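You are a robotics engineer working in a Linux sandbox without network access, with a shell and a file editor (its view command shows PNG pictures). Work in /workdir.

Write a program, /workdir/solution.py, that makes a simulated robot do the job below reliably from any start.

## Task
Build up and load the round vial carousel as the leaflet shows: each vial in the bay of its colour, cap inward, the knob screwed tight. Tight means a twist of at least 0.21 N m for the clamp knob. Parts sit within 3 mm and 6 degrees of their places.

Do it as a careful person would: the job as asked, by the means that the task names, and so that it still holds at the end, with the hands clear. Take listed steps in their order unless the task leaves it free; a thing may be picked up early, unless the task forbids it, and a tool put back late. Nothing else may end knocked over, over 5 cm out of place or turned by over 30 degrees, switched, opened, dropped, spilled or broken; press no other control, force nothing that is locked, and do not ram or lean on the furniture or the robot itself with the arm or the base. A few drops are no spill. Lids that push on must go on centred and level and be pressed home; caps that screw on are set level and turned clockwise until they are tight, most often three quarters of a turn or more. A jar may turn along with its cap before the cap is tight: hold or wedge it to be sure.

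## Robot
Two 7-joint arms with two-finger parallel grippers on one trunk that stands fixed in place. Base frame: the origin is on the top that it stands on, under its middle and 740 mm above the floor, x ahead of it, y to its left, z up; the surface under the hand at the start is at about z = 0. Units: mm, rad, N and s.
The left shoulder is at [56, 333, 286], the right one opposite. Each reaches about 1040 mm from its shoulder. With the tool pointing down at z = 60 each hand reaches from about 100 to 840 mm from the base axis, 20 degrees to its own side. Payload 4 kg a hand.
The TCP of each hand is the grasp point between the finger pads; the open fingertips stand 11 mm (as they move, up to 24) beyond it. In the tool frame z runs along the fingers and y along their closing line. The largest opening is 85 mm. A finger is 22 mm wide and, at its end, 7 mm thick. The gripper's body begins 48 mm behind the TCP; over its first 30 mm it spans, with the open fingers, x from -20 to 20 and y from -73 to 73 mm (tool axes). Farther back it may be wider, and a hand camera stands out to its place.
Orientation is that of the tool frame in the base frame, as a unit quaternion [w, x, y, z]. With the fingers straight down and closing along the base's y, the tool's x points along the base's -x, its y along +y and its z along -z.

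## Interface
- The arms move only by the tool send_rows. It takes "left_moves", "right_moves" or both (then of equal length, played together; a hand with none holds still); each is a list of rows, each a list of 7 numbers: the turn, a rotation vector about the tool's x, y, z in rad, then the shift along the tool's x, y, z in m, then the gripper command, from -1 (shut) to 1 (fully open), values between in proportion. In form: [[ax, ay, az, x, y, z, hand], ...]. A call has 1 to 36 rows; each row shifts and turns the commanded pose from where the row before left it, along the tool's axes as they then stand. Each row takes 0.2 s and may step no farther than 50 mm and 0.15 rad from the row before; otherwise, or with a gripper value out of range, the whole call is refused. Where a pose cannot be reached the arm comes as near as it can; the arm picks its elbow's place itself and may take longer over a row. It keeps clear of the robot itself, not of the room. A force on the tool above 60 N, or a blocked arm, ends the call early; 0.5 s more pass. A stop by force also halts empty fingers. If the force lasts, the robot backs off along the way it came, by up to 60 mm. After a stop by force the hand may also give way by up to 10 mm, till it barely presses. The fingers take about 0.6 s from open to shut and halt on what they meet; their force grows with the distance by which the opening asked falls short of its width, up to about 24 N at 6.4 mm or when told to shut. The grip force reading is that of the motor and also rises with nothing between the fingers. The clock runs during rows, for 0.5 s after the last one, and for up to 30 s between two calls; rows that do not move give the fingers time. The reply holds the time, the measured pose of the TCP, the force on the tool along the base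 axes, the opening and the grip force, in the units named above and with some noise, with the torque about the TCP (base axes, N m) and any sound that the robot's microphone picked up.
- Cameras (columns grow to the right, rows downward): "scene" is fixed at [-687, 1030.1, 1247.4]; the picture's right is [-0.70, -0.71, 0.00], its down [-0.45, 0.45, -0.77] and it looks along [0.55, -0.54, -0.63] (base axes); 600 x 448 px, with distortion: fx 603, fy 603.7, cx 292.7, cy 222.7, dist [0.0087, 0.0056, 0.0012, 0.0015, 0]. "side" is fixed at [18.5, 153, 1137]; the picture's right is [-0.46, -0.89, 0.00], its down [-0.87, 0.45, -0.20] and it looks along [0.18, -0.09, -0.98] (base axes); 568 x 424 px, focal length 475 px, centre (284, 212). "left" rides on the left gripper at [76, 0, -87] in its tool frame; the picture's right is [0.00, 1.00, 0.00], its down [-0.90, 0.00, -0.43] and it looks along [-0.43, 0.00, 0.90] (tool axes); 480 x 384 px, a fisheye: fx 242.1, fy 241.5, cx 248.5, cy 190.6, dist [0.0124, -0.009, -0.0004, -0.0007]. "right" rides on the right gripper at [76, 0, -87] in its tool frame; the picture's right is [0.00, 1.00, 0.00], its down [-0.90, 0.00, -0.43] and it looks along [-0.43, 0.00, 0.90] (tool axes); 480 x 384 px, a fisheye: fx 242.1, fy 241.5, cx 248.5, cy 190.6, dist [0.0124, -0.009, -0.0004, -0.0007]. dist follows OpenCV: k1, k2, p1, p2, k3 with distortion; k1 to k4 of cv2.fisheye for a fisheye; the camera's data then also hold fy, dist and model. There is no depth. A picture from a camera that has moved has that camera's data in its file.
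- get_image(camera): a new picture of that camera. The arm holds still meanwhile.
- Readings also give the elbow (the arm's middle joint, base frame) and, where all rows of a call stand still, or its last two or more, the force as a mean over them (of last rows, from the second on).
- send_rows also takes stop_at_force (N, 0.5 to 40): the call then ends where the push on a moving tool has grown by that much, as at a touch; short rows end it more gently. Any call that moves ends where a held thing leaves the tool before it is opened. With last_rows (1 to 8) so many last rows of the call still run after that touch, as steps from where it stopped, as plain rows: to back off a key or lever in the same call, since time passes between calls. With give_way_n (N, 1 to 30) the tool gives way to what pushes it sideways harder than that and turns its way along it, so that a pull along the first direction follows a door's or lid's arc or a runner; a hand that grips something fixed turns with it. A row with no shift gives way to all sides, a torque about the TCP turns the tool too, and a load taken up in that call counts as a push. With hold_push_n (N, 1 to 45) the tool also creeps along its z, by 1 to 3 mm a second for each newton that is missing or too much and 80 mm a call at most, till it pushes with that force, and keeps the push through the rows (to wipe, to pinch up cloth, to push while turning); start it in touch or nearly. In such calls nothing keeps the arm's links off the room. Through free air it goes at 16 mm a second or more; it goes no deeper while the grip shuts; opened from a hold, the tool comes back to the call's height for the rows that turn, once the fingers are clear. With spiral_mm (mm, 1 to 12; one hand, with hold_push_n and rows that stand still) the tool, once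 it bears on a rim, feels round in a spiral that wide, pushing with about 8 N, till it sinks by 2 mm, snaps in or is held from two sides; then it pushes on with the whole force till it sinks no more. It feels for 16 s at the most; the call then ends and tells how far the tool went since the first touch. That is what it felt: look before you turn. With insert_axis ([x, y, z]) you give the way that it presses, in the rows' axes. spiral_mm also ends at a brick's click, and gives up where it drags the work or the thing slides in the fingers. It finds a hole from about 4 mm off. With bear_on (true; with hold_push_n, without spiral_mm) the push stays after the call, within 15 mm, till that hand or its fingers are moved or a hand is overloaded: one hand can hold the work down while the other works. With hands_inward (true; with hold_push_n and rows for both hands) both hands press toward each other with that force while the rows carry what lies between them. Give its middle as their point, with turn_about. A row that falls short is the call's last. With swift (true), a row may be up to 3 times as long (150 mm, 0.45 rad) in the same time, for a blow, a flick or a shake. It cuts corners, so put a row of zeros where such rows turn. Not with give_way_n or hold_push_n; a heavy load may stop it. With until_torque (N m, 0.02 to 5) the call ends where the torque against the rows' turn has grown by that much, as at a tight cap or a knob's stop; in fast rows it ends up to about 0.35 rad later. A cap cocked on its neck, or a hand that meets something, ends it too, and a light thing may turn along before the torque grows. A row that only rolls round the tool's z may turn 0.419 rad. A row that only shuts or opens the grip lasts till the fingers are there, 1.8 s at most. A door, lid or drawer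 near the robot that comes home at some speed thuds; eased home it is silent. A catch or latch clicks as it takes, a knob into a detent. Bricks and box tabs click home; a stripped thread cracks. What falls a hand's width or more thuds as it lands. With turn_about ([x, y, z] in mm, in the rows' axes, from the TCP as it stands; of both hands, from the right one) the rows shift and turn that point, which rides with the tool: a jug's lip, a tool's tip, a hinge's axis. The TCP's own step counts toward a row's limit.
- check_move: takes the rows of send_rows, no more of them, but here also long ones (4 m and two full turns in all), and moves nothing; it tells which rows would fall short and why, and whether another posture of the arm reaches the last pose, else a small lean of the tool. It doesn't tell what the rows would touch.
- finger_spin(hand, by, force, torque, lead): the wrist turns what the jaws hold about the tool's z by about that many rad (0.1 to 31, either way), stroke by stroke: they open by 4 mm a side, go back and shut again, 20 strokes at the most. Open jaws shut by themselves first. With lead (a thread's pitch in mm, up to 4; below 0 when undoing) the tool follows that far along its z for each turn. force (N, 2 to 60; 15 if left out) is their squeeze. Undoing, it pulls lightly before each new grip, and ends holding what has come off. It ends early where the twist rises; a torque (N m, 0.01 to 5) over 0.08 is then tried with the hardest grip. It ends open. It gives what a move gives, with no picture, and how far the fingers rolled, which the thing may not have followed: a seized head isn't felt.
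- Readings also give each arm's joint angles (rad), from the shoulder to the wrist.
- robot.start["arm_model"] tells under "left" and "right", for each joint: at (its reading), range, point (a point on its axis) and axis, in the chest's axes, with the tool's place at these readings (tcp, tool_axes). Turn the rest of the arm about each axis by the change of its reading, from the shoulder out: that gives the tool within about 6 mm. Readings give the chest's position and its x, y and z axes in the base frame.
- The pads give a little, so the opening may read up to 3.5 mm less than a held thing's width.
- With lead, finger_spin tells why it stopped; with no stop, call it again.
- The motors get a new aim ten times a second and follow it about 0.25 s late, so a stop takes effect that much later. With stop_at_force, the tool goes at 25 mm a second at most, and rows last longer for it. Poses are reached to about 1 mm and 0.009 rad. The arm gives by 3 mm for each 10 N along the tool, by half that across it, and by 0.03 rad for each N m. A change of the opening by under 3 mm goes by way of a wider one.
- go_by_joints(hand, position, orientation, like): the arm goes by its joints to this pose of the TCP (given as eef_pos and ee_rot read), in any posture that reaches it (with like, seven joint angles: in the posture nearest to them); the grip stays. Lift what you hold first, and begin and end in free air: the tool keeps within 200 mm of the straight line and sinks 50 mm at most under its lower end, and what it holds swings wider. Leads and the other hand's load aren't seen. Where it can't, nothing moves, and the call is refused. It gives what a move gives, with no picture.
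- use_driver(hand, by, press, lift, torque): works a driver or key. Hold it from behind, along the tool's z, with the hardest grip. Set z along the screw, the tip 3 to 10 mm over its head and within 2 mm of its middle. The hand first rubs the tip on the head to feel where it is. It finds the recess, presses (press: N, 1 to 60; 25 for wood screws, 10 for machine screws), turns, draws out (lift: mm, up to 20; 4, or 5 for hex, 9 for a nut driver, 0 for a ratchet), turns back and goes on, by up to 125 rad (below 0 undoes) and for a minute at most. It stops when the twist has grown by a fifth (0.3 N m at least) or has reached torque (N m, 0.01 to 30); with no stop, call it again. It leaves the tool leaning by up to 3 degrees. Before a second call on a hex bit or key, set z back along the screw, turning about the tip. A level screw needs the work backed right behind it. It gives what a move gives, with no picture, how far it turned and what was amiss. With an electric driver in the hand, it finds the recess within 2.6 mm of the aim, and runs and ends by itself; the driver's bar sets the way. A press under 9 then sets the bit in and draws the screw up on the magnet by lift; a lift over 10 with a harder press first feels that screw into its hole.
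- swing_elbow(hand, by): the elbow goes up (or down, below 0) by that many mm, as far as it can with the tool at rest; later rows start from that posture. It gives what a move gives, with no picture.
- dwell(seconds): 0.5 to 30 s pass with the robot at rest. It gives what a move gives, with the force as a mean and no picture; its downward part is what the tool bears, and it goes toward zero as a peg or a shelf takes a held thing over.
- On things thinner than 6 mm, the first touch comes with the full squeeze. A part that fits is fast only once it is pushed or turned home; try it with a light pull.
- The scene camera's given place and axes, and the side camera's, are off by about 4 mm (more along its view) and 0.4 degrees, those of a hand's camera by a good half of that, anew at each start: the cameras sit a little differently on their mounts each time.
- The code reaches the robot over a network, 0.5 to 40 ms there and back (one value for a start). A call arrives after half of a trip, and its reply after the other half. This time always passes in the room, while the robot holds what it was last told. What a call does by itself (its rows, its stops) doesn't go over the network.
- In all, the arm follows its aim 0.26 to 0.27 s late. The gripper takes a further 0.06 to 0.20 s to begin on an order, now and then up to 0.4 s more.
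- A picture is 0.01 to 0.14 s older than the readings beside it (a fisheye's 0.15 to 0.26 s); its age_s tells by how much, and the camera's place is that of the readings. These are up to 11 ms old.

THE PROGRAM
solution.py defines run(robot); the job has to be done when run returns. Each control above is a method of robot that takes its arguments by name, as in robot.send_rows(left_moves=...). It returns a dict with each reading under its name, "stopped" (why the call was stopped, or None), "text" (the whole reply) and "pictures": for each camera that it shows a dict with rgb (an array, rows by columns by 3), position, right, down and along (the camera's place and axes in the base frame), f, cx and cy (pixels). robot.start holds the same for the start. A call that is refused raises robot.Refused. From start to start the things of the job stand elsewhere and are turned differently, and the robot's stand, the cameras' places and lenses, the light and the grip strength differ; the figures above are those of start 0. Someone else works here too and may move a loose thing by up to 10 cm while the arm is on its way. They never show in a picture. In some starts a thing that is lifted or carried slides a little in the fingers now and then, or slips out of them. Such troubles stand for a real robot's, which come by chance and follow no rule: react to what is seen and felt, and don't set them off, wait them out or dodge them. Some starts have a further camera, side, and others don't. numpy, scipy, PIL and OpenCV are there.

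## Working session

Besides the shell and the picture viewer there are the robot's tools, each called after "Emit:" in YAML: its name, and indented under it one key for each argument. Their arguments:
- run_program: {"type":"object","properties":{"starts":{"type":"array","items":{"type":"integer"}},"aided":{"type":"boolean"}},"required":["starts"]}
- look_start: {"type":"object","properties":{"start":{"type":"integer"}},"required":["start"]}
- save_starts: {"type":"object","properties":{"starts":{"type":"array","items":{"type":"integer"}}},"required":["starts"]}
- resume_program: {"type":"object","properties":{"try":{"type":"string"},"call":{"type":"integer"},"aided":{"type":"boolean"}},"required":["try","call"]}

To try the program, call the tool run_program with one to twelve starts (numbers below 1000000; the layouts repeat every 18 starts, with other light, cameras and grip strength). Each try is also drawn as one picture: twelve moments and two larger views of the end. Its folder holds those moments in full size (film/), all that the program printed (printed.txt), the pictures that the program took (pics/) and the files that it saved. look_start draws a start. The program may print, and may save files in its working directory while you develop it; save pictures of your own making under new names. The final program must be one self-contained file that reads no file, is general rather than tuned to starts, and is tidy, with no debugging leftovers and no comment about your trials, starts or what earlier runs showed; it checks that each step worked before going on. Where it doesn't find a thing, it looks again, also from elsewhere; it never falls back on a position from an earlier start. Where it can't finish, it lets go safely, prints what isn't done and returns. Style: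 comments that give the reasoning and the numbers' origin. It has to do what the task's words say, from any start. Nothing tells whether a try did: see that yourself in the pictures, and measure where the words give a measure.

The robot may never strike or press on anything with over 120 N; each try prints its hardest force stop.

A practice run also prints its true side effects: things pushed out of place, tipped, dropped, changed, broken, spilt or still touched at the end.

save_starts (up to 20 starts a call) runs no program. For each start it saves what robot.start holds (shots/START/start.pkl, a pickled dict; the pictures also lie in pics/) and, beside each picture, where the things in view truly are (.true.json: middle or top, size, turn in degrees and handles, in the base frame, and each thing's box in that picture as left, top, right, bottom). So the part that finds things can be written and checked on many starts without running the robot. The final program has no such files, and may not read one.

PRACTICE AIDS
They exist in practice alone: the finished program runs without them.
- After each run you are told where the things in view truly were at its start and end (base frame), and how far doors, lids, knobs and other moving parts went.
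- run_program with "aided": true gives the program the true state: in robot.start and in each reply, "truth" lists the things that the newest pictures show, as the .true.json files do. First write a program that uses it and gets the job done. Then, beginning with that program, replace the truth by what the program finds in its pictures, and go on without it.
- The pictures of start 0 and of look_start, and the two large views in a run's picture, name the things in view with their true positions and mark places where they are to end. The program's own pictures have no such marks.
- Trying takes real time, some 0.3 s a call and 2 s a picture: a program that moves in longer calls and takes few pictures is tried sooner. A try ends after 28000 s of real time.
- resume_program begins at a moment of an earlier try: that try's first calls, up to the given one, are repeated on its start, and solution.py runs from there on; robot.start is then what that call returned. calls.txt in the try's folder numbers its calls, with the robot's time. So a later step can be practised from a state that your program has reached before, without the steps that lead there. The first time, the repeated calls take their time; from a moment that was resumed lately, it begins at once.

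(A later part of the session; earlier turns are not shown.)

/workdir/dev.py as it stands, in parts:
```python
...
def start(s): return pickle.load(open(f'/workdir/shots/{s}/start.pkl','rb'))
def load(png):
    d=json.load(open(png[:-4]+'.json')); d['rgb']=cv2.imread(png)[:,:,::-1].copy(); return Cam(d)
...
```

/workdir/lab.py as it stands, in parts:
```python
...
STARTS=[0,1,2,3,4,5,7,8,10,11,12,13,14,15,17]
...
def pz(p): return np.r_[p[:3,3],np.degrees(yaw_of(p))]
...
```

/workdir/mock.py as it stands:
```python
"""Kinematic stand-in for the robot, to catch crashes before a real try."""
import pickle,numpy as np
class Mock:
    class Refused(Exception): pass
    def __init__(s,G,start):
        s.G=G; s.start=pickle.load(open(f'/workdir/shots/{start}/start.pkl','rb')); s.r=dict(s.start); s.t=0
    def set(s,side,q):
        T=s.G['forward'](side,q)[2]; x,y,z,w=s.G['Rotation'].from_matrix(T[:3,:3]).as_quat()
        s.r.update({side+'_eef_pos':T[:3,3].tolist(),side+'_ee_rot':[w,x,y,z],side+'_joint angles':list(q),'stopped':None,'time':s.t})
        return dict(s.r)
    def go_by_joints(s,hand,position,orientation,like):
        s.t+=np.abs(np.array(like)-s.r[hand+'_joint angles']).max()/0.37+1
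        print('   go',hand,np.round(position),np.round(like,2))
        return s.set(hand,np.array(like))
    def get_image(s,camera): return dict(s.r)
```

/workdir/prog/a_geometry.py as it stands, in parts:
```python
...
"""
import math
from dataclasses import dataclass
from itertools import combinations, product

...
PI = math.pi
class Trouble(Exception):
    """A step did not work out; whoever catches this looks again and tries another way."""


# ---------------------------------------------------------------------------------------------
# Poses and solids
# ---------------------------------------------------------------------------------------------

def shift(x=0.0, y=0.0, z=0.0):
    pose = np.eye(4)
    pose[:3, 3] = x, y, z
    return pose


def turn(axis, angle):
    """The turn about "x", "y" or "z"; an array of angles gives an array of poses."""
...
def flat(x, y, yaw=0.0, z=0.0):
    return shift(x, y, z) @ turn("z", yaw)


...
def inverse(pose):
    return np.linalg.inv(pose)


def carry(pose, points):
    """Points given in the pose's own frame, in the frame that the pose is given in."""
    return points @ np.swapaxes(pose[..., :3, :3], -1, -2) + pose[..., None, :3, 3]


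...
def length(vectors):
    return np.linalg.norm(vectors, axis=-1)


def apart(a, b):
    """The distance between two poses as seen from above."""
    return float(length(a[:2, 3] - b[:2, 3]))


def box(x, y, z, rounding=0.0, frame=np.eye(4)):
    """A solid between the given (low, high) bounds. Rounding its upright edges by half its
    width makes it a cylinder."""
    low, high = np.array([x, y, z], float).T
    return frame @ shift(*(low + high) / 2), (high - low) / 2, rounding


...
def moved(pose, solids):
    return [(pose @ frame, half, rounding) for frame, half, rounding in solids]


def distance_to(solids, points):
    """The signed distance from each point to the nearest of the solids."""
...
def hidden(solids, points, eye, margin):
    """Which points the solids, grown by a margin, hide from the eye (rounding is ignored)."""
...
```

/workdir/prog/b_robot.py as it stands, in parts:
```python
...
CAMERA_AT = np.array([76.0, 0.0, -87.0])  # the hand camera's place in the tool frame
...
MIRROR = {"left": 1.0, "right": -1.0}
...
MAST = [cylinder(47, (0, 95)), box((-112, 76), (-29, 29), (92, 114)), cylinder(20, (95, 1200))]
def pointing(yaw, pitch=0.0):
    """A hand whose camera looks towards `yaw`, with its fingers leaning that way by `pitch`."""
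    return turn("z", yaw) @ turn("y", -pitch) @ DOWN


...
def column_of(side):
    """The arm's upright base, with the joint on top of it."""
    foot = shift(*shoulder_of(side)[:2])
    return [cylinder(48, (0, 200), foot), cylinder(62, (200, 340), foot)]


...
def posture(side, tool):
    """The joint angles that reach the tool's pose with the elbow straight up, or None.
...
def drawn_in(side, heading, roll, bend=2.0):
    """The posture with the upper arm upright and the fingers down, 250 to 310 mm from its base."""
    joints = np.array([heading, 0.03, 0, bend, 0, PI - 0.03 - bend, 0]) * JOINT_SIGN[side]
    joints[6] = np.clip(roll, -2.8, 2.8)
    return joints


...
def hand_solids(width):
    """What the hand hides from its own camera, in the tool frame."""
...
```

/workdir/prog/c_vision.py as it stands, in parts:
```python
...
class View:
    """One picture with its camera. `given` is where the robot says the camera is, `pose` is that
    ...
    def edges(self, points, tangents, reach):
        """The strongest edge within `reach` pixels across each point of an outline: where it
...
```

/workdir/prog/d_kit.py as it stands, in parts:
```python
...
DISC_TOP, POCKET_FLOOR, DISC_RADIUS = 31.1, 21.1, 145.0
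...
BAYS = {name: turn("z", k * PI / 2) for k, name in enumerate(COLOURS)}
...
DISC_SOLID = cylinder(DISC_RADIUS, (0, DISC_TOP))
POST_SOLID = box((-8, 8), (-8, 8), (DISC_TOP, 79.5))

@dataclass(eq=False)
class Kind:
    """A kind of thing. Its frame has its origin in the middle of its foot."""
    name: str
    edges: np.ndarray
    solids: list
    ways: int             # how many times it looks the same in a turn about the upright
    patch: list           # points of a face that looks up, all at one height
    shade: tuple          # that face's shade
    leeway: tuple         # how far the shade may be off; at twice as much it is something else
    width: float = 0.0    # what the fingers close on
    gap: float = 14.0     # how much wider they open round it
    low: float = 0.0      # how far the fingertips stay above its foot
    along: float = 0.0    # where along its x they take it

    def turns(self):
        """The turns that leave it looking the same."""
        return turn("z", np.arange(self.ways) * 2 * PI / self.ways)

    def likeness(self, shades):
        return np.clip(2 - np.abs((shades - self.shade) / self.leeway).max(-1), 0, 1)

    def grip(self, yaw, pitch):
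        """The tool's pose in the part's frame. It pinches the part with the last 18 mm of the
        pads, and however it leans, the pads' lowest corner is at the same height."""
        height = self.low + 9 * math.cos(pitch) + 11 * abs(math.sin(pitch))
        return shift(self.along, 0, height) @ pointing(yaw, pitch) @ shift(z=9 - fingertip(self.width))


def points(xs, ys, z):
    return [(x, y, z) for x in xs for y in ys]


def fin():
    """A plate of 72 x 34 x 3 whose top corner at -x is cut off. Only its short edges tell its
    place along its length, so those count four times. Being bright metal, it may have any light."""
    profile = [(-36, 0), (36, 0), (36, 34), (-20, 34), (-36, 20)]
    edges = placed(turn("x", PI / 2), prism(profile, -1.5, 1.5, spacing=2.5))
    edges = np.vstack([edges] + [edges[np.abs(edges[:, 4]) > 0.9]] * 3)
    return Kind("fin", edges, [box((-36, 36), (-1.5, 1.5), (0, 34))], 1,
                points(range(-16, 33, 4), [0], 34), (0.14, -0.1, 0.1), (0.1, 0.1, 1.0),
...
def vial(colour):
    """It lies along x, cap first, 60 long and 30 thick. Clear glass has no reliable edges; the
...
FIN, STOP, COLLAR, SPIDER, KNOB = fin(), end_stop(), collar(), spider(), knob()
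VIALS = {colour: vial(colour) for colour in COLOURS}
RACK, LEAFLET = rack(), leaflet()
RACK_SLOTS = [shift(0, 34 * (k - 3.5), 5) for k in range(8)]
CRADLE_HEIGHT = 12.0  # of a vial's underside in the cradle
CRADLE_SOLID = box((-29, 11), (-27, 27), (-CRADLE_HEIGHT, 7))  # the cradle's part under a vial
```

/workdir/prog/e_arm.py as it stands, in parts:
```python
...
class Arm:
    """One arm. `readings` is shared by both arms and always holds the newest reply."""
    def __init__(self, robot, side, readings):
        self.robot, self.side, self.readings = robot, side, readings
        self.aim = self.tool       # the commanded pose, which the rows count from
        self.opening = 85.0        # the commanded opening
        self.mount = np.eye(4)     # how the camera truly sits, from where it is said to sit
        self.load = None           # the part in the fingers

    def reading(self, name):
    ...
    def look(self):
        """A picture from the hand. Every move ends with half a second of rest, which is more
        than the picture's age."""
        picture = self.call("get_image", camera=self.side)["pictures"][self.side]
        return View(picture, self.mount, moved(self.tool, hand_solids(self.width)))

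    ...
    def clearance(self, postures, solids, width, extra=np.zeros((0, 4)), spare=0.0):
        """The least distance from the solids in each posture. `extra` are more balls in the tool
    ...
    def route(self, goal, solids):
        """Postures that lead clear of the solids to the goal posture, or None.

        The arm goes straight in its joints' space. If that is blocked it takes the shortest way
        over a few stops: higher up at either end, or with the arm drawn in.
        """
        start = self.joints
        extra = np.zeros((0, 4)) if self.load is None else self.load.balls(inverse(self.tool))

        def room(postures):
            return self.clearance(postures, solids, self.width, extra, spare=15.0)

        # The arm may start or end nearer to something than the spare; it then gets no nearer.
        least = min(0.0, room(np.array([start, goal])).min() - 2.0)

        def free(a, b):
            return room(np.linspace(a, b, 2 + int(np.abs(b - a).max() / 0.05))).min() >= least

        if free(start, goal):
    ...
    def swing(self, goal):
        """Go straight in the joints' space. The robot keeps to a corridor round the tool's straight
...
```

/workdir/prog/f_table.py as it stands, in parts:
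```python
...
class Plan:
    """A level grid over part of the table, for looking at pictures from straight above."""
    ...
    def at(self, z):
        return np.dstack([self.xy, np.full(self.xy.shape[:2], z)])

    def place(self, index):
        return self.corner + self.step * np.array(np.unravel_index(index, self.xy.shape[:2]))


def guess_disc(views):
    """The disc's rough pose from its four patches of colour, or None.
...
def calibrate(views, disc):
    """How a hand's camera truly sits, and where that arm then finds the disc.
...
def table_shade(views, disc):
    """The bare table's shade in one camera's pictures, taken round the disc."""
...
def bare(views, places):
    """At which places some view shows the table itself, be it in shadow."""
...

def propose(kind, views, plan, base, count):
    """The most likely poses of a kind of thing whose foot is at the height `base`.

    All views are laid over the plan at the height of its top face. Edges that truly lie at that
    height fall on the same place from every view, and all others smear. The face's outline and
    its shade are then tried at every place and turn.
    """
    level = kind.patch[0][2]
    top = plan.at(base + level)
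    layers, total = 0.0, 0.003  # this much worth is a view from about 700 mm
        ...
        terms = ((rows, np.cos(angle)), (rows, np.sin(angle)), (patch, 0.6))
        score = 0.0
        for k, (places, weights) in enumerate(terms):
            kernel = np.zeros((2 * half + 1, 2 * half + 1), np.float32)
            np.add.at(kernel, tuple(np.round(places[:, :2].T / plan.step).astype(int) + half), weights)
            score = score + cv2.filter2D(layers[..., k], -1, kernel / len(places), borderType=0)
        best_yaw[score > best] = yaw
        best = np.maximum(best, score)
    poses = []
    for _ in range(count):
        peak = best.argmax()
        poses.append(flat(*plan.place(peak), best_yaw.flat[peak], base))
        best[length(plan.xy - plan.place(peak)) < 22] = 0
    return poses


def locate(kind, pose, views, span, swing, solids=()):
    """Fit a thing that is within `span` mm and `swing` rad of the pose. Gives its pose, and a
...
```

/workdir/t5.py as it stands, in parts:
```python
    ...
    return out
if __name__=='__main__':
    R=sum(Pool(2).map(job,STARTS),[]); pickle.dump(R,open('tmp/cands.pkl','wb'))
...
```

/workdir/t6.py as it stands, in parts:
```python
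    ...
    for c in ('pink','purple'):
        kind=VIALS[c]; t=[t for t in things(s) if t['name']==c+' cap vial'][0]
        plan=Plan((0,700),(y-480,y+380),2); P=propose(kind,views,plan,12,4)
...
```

View /workdir/tmp/a.png

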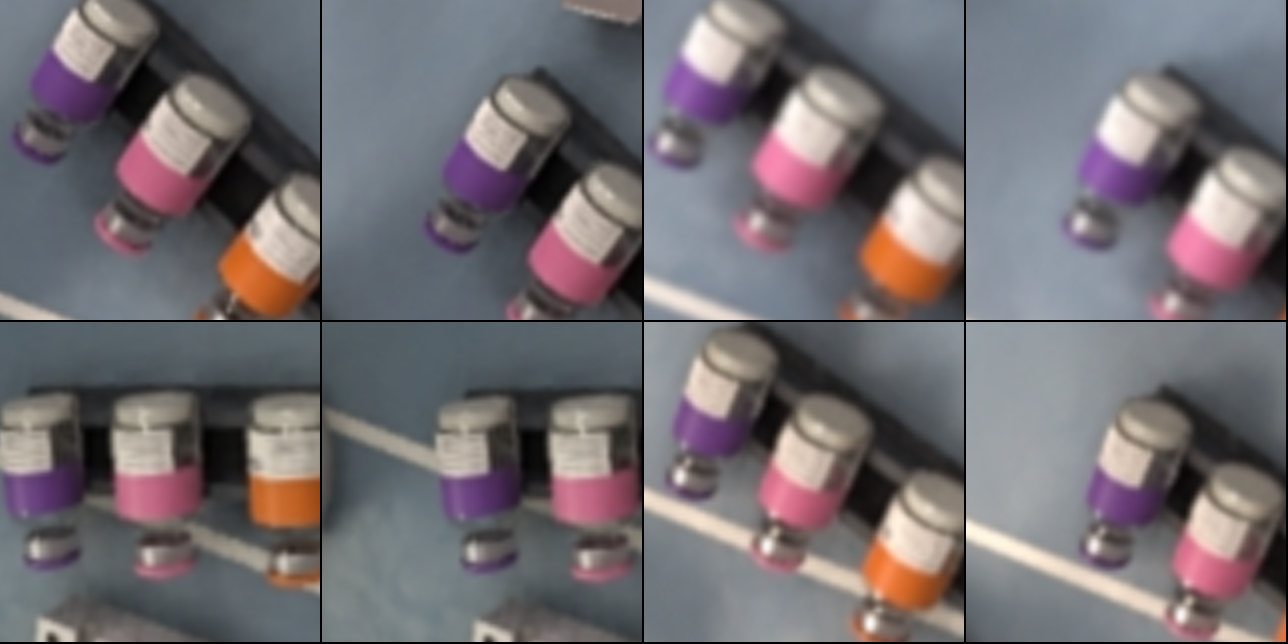

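```bash
cd /workdir; python3 - <<'EOF'
s=open('prog/f_table.py').read()
s=s.replace("def propose(kind, views, plan, base, count):\n    \"\"\"The most likely poses of a kind of thing whose foot is at the height `base`.",
"def propose(kind, views, plan, base, count, solids):\n    \"\"\"The most likely poses, outside the solids, of a thing whose foot is at the height `base`.")
s=s.replace('''    poses = []
    for _ in range(count):
        peak = best.argmax()
        poses.append(flat(*plan.place(peak), best_yaw.flat[peak], base))
        best[length(plan.xy - plan.place(peak)) < 22] = 0
    return poses
''','''    poses = []
    while len(poses) < count and best.max() > 0.4:
        peak = best.argmax()
        pose = flat(*plan.place(peak), best_yaw.flat[peak], base)
        best[length(plan.xy - plan.place(peak)) < 22] = 0
        if not solids or distance_to(solids, pose[:3, 3] + (0, 0, 5)) > 0:
            poses.append(pose)
    return poses
''')
s=s.rstrip()+'''


SURE = 0.38  # the least rating that counts as found


def find(kind, views, plan, count, solids, base=0.0):
    """The poses of up to `count` things of a kind, outside the solids."""
    fits = [locate(kind, pose @ turn("z", flip), views, 2 * plan.step + 2, 0.2 / plan.step, solids)
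            for pose in propose(kind, views, plan, base, count + 3, solids)
            for flip in ((0, PI) if kind.ways == 1 else (0,))]
    poses = []
    for pose, rating in sorted(fits, key=lambda fit: -fit[1]):
        if rating > SURE and all(apart(pose, other) > 15 for other in poses):
            poses.append(pose)
    return poses[:count]


def furniture(views):
    """The table top and what stands round it, placed by the table's far and left edges: a wall
    runs along the far one, and lockers 330 mm deep stand 100 mm from the left one."""
    plan = Plan((-100, 1100), (-700, 1200), 5.0)
    top = cv2.morphologyEx(bare(views, plan.at(0)).astype(np.uint8), cv2.MORPH_OPEN, np.ones((3, 3)))
    far = plan.xy[top.sum(1) > 15, 0, 0].max(initial=0)
    left = plan.xy[0, top.sum(0) > 15, 1].max(initial=0)
    every = (-3000, 3000)
    return (far, left), [box(every, every, (-100, 0)), box((far - 5, 3000), every, (0, 3000)),
                         box((far - 335, 3000), (left + 85, 3000), (0, 3000))]


'''
open('prog/f_table.py','w').write(s)

s=open('prog/d_kit.py').read()
s=s.rstrip()+'''


@dataclass(eq=False)
class Seat:
    """A part's place in the disc's frame. `rim` is the height of its foot where it would rest if
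    it missed the way in, and at `above` it is clear of everything round that place."""
    kind: Kind
    pose: np.ndarray
    rim: float
    above: float
    name: str


def leaflet_steps():
    """The seats, step by step as the leaflet has them; within a step the order is free."""
    def fins(*colours):
        return [Seat(FIN, BAYS[c] @ shift(99, t, POCKET_FLOOR), DISC_TOP, 66, f"fin at the {c} bay")
                for c in colours for t in (33, -33)]

    stops = [Seat(STOP, bay @ flat(130, 0, PI / 2, POCKET_FLOOR), DISC_TOP, 66, f"end stop at the {c} bay")
             for c, bay in BAYS.items()]
    # A vial rests on the two edges of its pocket, 7.4 mm deep in it.
    vials = [Seat(VIALS[c], bay @ flat(90, 0, PI, 23.7), DISC_TOP, 66, f"{c} vial") for c, bay in BAYS.items()]
    # The square post ends 63 mm high and its threaded stud 79 mm high.
    return [fins("purple", "orange"), fins("teal", "pink"), stops, vials,
            [Seat(COLLAR, shift(z=DISC_TOP), 64, 92, "collar")],
            [Seat(SPIDER, shift(z=50.6), 64, 92, "spider")],
            [Seat(KNOB, shift(z=71.5), 79, 92, "knob")]]


@dataclass(eq=False)
class Thing:
    kind: Kind
    pose: np.ndarray
    seat: Seat = None

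    def solids(self):
        return moved(self.pose, self.kind.solids)


'''
open('prog/d_kit.py','w').write(s)

s=open('prog/e_arm.py').read()
s=s.replace('''        self.load = None           # the part in the fingers
''','''        self.table = np.zeros(3)   # the table's shade in its pictures
        self.load = None           # the part in the fingers
        self.held = np.eye(4)      # that part's pose in the tool frame
''')
s=s.replace("return View(picture, self.mount, moved(self.tool, hand_solids(self.width)))","return View(picture, self.mount, self.table, moved(self.tool, hand_solids(self.width)))")
s=s.replace("extra = np.zeros((0, 4)) if self.load is None else self.load.balls(inverse(self.tool))","extra = np.zeros((0, 4))\n        if self.load:\n            outline = carry(self.held, self.load.kind.edges[::7, :3])\n            extra = np.c_[outline, np.ones(len(outline))]")
open('prog/e_arm.py','w').write(s)
EOF
cat > prog/g_cell.py <<'EOF'
# ---------------------------------------------------------------------------------------------
# The two arms over the table: looking round and getting about
# ---------------------------------------------------------------------------------------------

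# What each hand looks at first: (ahead of the disc, to the hand's own side of it), from how far,
# and which way the camera faces. The three views of the disc from three sides calibrate it.
SURVEY = [((0, 0), 240, 0), ((170, 200), 330, 0), ((60, 270), 330, PI / 2), ((0, 0), 240, PI / 2),
          ((-200, 100), 330, PI), ((-200, 330), 330, PI), ((0, 0), 240, PI)]
ALL_ROUND = np.arange(12) * PI / 6


class Cell:
    """The robot and what it knows of the table."""

    def __init__(self, robot):
        readings = dict(robot.start)
        self.robot = robot
        self.arms = [Arm(robot, side, readings) for side in ("right", "left")]
        self.disc, self.corner = None, None
        self.fixed, self.things, self.views = list(MAST), [], []

    def other(self, arm):
        return self.arms[1 - self.arms.index(arm)]

    def loose(self, kind):
        return [thing for thing in self.things if thing.kind is kind and not thing.seat]

    def solids(self, but=None):
        """Everything but the arms, what they hold, and one more thing."""
        absent = [but] + [arm.load for arm in self.arms]
        return (self.fixed + moved(self.disc, [DISC_SOLID, POST_SOLID])
                + [solid for thing in self.things if thing not in absent for solid in thing.solids()])

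    def set_disc(self, pose):
        self.disc = pose
        for thing in self.things:
            if thing.seat:
                thing.pose = pose @ thing.seat.pose

    def go(self, arm, joints, solids=()):
        way = arm.route(joints, self.solids() + self.other(arm).solids() + list(solids))
        if way is None:
            raise Trouble(f"the {arm.side} arm has no free way")
        for stop in way:
            arm.swing(stop)

    def park(self, arm):
        """Draw the arm in and turn it 60 degrees outwards, which leaves the table to the other."""
        joints = drawn_in(arm.side, MIRROR[arm.side] * PI / 3, arm.joints[6])
        if np.abs(joints - arm.joints).max() > 0.15:
            self.go(arm, joints)

    def look_at(self, arm, point, distance, yaws):
        """A view of a point from about straight above, or None if this arm can't get one."""
        self.park(self.other(arm))
        solids, postures = self.solids() + self.other(arm).solids(), []
        for pitch, yaw in product((0, 0.3, -0.3, 0.6), yaws):
            hand = pointing(yaw, pitch)
            eye = point - distance * hand[:3, :3] @ (-0.2, 0, 0.98)  # this keeps the fingers out of sight
            joints = posture(arm.side, shift(*eye) @ hand @ shift(*-CAMERA_AT))
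            if (joints is not None and arm.clearance(joints, solids, arm.width)[0] > 20
                    and not hidden(MAST + column_of(arm.side), point[None], eye, 10)[0]):
                postures.append((8 * abs(pitch) + length(joints - arm.joints), joints))
        for _, joints in sorted(postures, key=lambda choice: choice[0])[:3]:
            with attempt():
                self.go(arm, joints)
                return arm.look()
        return None

    def plan_round(self, middle, reach, step=2.0):
        """A plan of the table within reach of a point."""
        high = np.minimum(middle[:2] + reach, self.corner)
        return Plan((max(middle[0] - reach, 0), high[0]), (middle[1] - reach, high[1]), step)

    def orient(self):
        """Find the disc and the furniture before anything moves."""
        pictures = dict(self.robot.start["pictures"])
        for _ in range(3):
            views = [View(picture) for picture in pictures.values()]
            self.disc = guess_disc(views)
            if self.disc is not None:
                break
            pictures = {name: self.robot.get_image(camera=name)["pictures"][name] for name in pictures}
        else:
            raise Trouble("the disc is nowhere to be seen")
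        for view in views:
            view.table = table_shade([view], self.disc)
        self.corner, solids = furniture(views)
        self.fixed += solids

    def survey(self):
        """Look over the whole work place with both hands, and calibrate their cameras."""
        known = self.fixed
        # Until it has been seen, the table may be covered 85 mm high, with a leaflet all along its back.
        slope = shift(self.corner[0] - 230) @ turn("y", 0.6)
        self.fixed = known + [box((-3000, 3000), (-3000, 3000), (0, 85)),
                              box((0, 200), (-3000, 3000), (0, 325), frame=slope)]
        for arm in self.arms:
            side = MIRROR[arm.side]
            views = [self.look_at(arm, self.disc[:3, 3] + (x, side * y, 0), distance,
                                  side * yaw + np.array([0, -0.4, 0.4])) for (x, y), distance, yaw in SURVEY]
            views = [view for view in views if view]
            arm.mount, self.disc = calibrate(views, self.disc)
            arm.table = table_shade(views, self.disc)
            for view in views:
                view.table = arm.table
            self.views += views
        self.fixed = known

    def add(self, kind, count, views, plan, base=0.0):
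        """Add up to `count` things of a kind that the views show and that aren't known yet."""
        things = [Thing(kind, pose) for pose in find(kind, views, plan, count, self.solids(), base)]
        self.things += things
        return things

    def add_fins(self, rack, views):
        """The fins that stand in the rack's slots, each whichever way round it is."""
        for slot in RACK_SLOTS:
            fits = [locate(FIN, rack.pose @ slot @ way, views, 3, 0, rack.solids()) for way in RACK.turns()]
            pose, rating = max(fits, key=lambda fit: fit[1])
            if rating > SURE:
                self.things.append(Thing(FIN, pose))

    def take_stock(self):
        """Find everything in the survey's views, the large and the distinct things first."""
        coarse, fine = (self.plan_round(self.disc[:3, 3], 480, step) for step in (4.0, 2.0))
        if not self.add(LEAFLET, 1, self.views, coarse):
            raise Trouble("the leaflet, which the arms have to keep clear of, was not found")
        for rack in self.add(RACK, 1, self.views, coarse):
            self.add_fins(rack, self.views)
        cradle = [solid for kind in VIALS.values() for vial in self.add(kind, 1, self.views, fine, CRADLE_HEIGHT)
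                  for solid in moved(vial.pose, [CRADLE_SOLID])]
        self.fixed += cradle
        for kind, count in ((SPIDER, 1), (COLLAR, 1), (STOP, 4), (KNOB, 1)):
            self.add(kind, count, self.views, fine)


EOF
python3 - <<'EOF'
s=open('/workdir/prog/a_geometry.py').read()
s=s.replace("import math\n","import math\nfrom contextlib import contextmanager\n")
s=s.replace('''tries another way."""
''','''tries another way."""


@contextmanager
def attempt():
    """Tell of a trouble and carry on after the block."""
    try:
        yield
    except Trouble as trouble:
        print(f"Trouble: {trouble}")
''')
open('/workdir/prog/a_geometry.py','w').write(s)
EOF
cat >> lab.py <<'EOF'
from mock import Mock
def stocked(s,fresh=False):
    """A cell as it is after the survey, on the kinematic stand-in."""
    V,disc,d=survey(s); m=Mock(globals(),s); m.start['pictures']=d['start']; c=Cell(m); c.orient(); c.disc=disc; c.views=V['right']+V['left']
    f=f'/workdir/tmp/stock{s}.pkl'; K={k.name:k for k in [FIN,STOP,COLLAR,SPIDER,KNOB,RACK,LEAFLET,*VIALS.values()]}
    if fresh or not os.path.exists(f):
        c.take_stock(); pickle.dump(([(t.kind.name,t.pose) for t in c.things],c.fixed),open(f,'wb'))
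    T,c.fixed=pickle.load(open(f,'rb')); c.things=[Thing(K[n],p) for n,p in T]
    for a in c.arms: a.readings.update(m.set(a.side,drawn_in(a.side,MIRROR[a.side]*PI/3,0)))
    return c
EOF
cat > t8.py <<'EOF'
from lab import *
from multiprocessing import Pool
def job(s):
    t=time.time(); c=stocked(s,True); TT=things(s); err={}
    for th in c.things:
        name={'fin':'bay fin'}.get(th.kind.name,th.kind.name.replace(' vial',' cap vial'))
        T=[np.array(t['centre'][:2]) for t in TT if t['name']==name]
        if T: err.setdefault(name[-4:],[]).append(min(length(q-th.pose[:2,3]) for q in T))
    return f"{s} corner {np.array(c.corner)-c.disc[:2,3]} n {len(c.things)} "+' '.join(f'{k}:{len(v)}/{max(v):.1f}' for k,v in err.items())+f" finyaw {np.ptp([pz(t.pose)[3] for t in c.loose(FIN)]):.1f} {pz(c.loose(FIN)[0].pose)[3]:.0f} vial {[round(pz(c.loose(k)[0].pose)[3]) for k in VIALS.values() if c.loose(k)]} knob {pz(c.loose(KNOB)[0].pose)[:2].round()} t {time.time()-t:.0f}"
if __name__=='__main__':
    for r in Pool(2).imap(job,STARTS): print(r)
EOF
OMP_NUM_THREADS=1 python3 t8.py
```

```text
0 corner [393.01 363.17] n 21  fin:8/4.0 vial:4/2.8 stop:4/1.2 finyaw 1.1 -91 vial [-112, -113, -112, -113] knob [155.  11.] t 19
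1 corner [392.57 352.19] n 21  fin:8/1.2 vial:4/1.1 stop:4/1.0 finyaw 0.6 -90 vial [-84, -84, -84, -85] knob [ 133. -149.] t 21
2 corner [382.1  366.09] n 21  fin:8/2.0 vial:4/1.8 stop:4/2.1 finyaw 0.7 -88 vial [-108, -107, -110, -109] knob [112. 186.] t 21
3 corner [382.48 351.91] n 21  fin:8/1.5 vial:4/2.0 stop:4/1.0 finyaw 1.0 -90 vial [-99, -94, -99, -96] knob [ 148. -287.] t 21
4 corner [382.14 366.97] n 21  fin:8/1.8 vial:4/1.0 stop:4/1.5 finyaw 1.2 -90 vial [-68, -71, -70, -72] knob [160.  77.] t 20
5 corner [377.17 367.35] n 21  fin:8/1.3 vial:4/1.1 stop:4/1.8 finyaw 1.0 -92 vial [-81, -81, -79, -82] knob [ 65. -68.] t 21
7 corner [387.79 357.13] n 21  fin:8/0.5 vial:4/0.8 stop:4/1.0 finyaw 0.5 -90 vial [-82, -82, -82, -82] knob [104. 181.] t 20
8 corner [378.45 377.65] n 21  fin:8/1.3 vial:4/1.0 stop:4/1.4 finyaw 1.7 -89 vial [-89, -89, -90, -88] knob [ 314. -128.] t 21
10 corner [387.42 362.74] n 21  fin:8/1.1 vial:4/2.2 stop:4/1.8 finyaw 0.9 -90 vial [-76, -75, -75, -76] knob [144.  92.] t 20
11 corner [387.9  357.48] n 20  fin:7/1.2 vial:4/1.6 stop:4/1.7 finyaw 0.9 -90 vial [-78, -76, -77, -77] knob [251.  74.] t 20
12 corner [387.37 362.61] n 21  fin:8/1.8 vial:4/1.7 stop:4/1.5 finyaw 1.8 -92 vial [-104, -104, -105, -104] knob [ 82. 430.] t 19
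13 corner [393.28 367.87] n 21  fin:8/1.2 vial:4/2.3 stop:4/1.5 finyaw 1.2 -89 vial [-105, -108, -107, -109] knob [ 307. -140.] t 20
14 corner [382.5  367.86] n 21  fin:8/1.3 vial:4/2.8 stop:4/1.6 finyaw 1.1 -90 vial [-94, -96, -95, -95] knob [ 228. -120.] t 19
15 corner [377.41 356.58] n 21  fin:8/1.9 vial:4/1.8 stop:4/1.4 finyaw 0.8 -90 vial [-69, -69, -68, -68] knob [160.  21.] t 20
17 corner [383.27 367.68] n 21  fin:8/4.2 vial:4/1.1 stop:4/1.6 finyaw 2.4 -92 vial [-112, -111, -111, -113] knob [ 417. -217.] t 19
```

```bash
cd /workdir; ls prog; wc -l prog/*; sed -n 1,200p prog/e_arm.py | grep -n "def " ; cat runs/011_start0/printed.txt | grep -iE "sank|spiral|stopped|bears|touch" | head -12; grep -iE "twist|rolled|stroke" runs/013_start0/printed.txt | cut -c1-400 | head -8
```

```text
a_geometry.py
b_robot.py
c_vision.py
d_kit.py
e_arm.py
f_table.py
g_cell.py
  139 prog/a_geometry.py
  123 prog/b_robot.py
  232 prog/c_vision.py
  190 prog/d_kit.py
  180 prog/e_arm.py
  184 prog/f_table.py
  137 prog/g_cell.py
 1185 total
8:    def __init__(self, robot, side, readings):
17:    def reading(self, name):
21:    def tool(self):
28:    def joints(self):
32:    def width(self):
35:    def call(self, name, **arguments):
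43:    def rows_to(self, start, goal, pace):
54:    def still(self, count):
57:    def send(self, rows, **options):
67:    def slide(self, *goals, pace=25.0, rest=0, **options):
75:    def settle(self, goal, within):
86:    def set_opening(self, opening):
91:    def reaches(self, *goals):
96:    def look(self):
102:    def solids(self):
110:    def clearance(self, postures, solids, width, extra=np.zeros((0, 4)), spare=0.0):
121:    def route(self, goal, solids):
133:        def room(postures):
139:        def free(a, b):
162:    def swing(self, goal):
STOPPED stopped in row 24 (right hand): the force on the tool changed by as much as was asked; the commanded pose now lies on the row's line, as far along as the tool got
     ["stopped in row 24 (right hand): the force on the tool changed by as much as was asked; the commanded pose now lies on the row's line, as far along as the tool got"]
STOPPED stopped in row 2 (right hand): the force on the tool changed by as much as was asked; the commanded pose now lies on the row's line, as far along as the tool got
     ["stopped in row 2 (right hand): the force on the tool changed by as much as was asked; the commanded pose now lies on the row's line, as far along as the tool got"]
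STOPPED stopped in row 13 (right hand): the force on the tool changed by as much as was asked; the commanded pose now lies on the row's line, as far along as the tool got
     ["stopped in row 13 (right hand): the force on the tool changed by as much as was asked; the commanded pose now lies on the row's line, as far along as the tool got"]
STOPPED stopped in row 2 (right hand): the force on the tool changed by as much as was asked; the commanded pose now lies on the row's line, as far along as the tool got
     ["stopped in row 2 (right hand): the force on the tool changed by as much as was asked; the commanded pose now lies on the row's line, as far along as the tool got"]
STOPPED stopped in row 7 (right hand): the force on the tool changed by as much as was asked; the commanded pose now lies on the row's line, as far along as the tool got
     ["stopped in row 7 (right hand): the force on the tool changed by as much as was asked; the commanded pose now lies on the row's line, as far along as the tool got"]
14 touch [352.3  63.6  57.5] [ 0.002 -0.002  1.574] F [-2.0, 1.4, 0.4] T [-0.02, 0.01, 0.02] w 36.1 t 52.8 ["stopped in row 24 (right hand): the force on the tool changed by as much as was asked; the commanded pose now lies on the row's line, as far along as the tool got"]
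17 touch [352.3  63.4  57.5] [ 0.002 -0.002  1.572] F [-2.6, 1.2, 0.5] T [0.02, 0.05, 0.01] w 36.1 t 54.9 ["stopped in row 2 (right hand): the force on the tool changed by as much as was asked; the commanded pose now lies on the row's line, as far along as the tool got"]
['stopped', 'text', 'time', 'left_eef_pos', 'left_ee_rot', 'left_ft_force', 'left_mean force', 'left_wrist_torque', 'left_width', 'left_grip_force', 'left_joint angles', 'left_elbow', 'right_eef_pos', 'right_ee_rot', 'right_ft_force', 'right_mean force', 'right_wrist_torque', 'right_width', 'right_grip_force', 'right_joint angles', 'right_elbow', 'chest position', 'chest axes', 'fingers rolled', '
1 spin [351.1  62.3  96.5] [-0.002  0.004  0.52 ] F [-0.2, 0.4, 0.5] T [0.0, -0.02, -0.01] w 46.5 t 400.9 ['fingers rolled: 12.584', 'strokes: 7'] None
3 spin [350.   61.6  94.2] [0.    0.004 0.52 ] F [0.0, -0.1, 0.2] T [-0.02, 0.0, -0.03] w 47.2 t 463.2 ['fingers rolled: 12.566', 'strokes: 5'] None
5 spin [353.1  62.6  93.1] [-0.009 -0.009 -2.838] F [-0.3, 0.2, 0.1] T [0.01, -0.02, 0.0] w 48.5 t 524.8 ['fingers rolled: 6.301', 'strokes: 7', 'stopped: the twist at the wrist rose to the torque asked for'] the twist at the wrist rose to the torque asked for
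```

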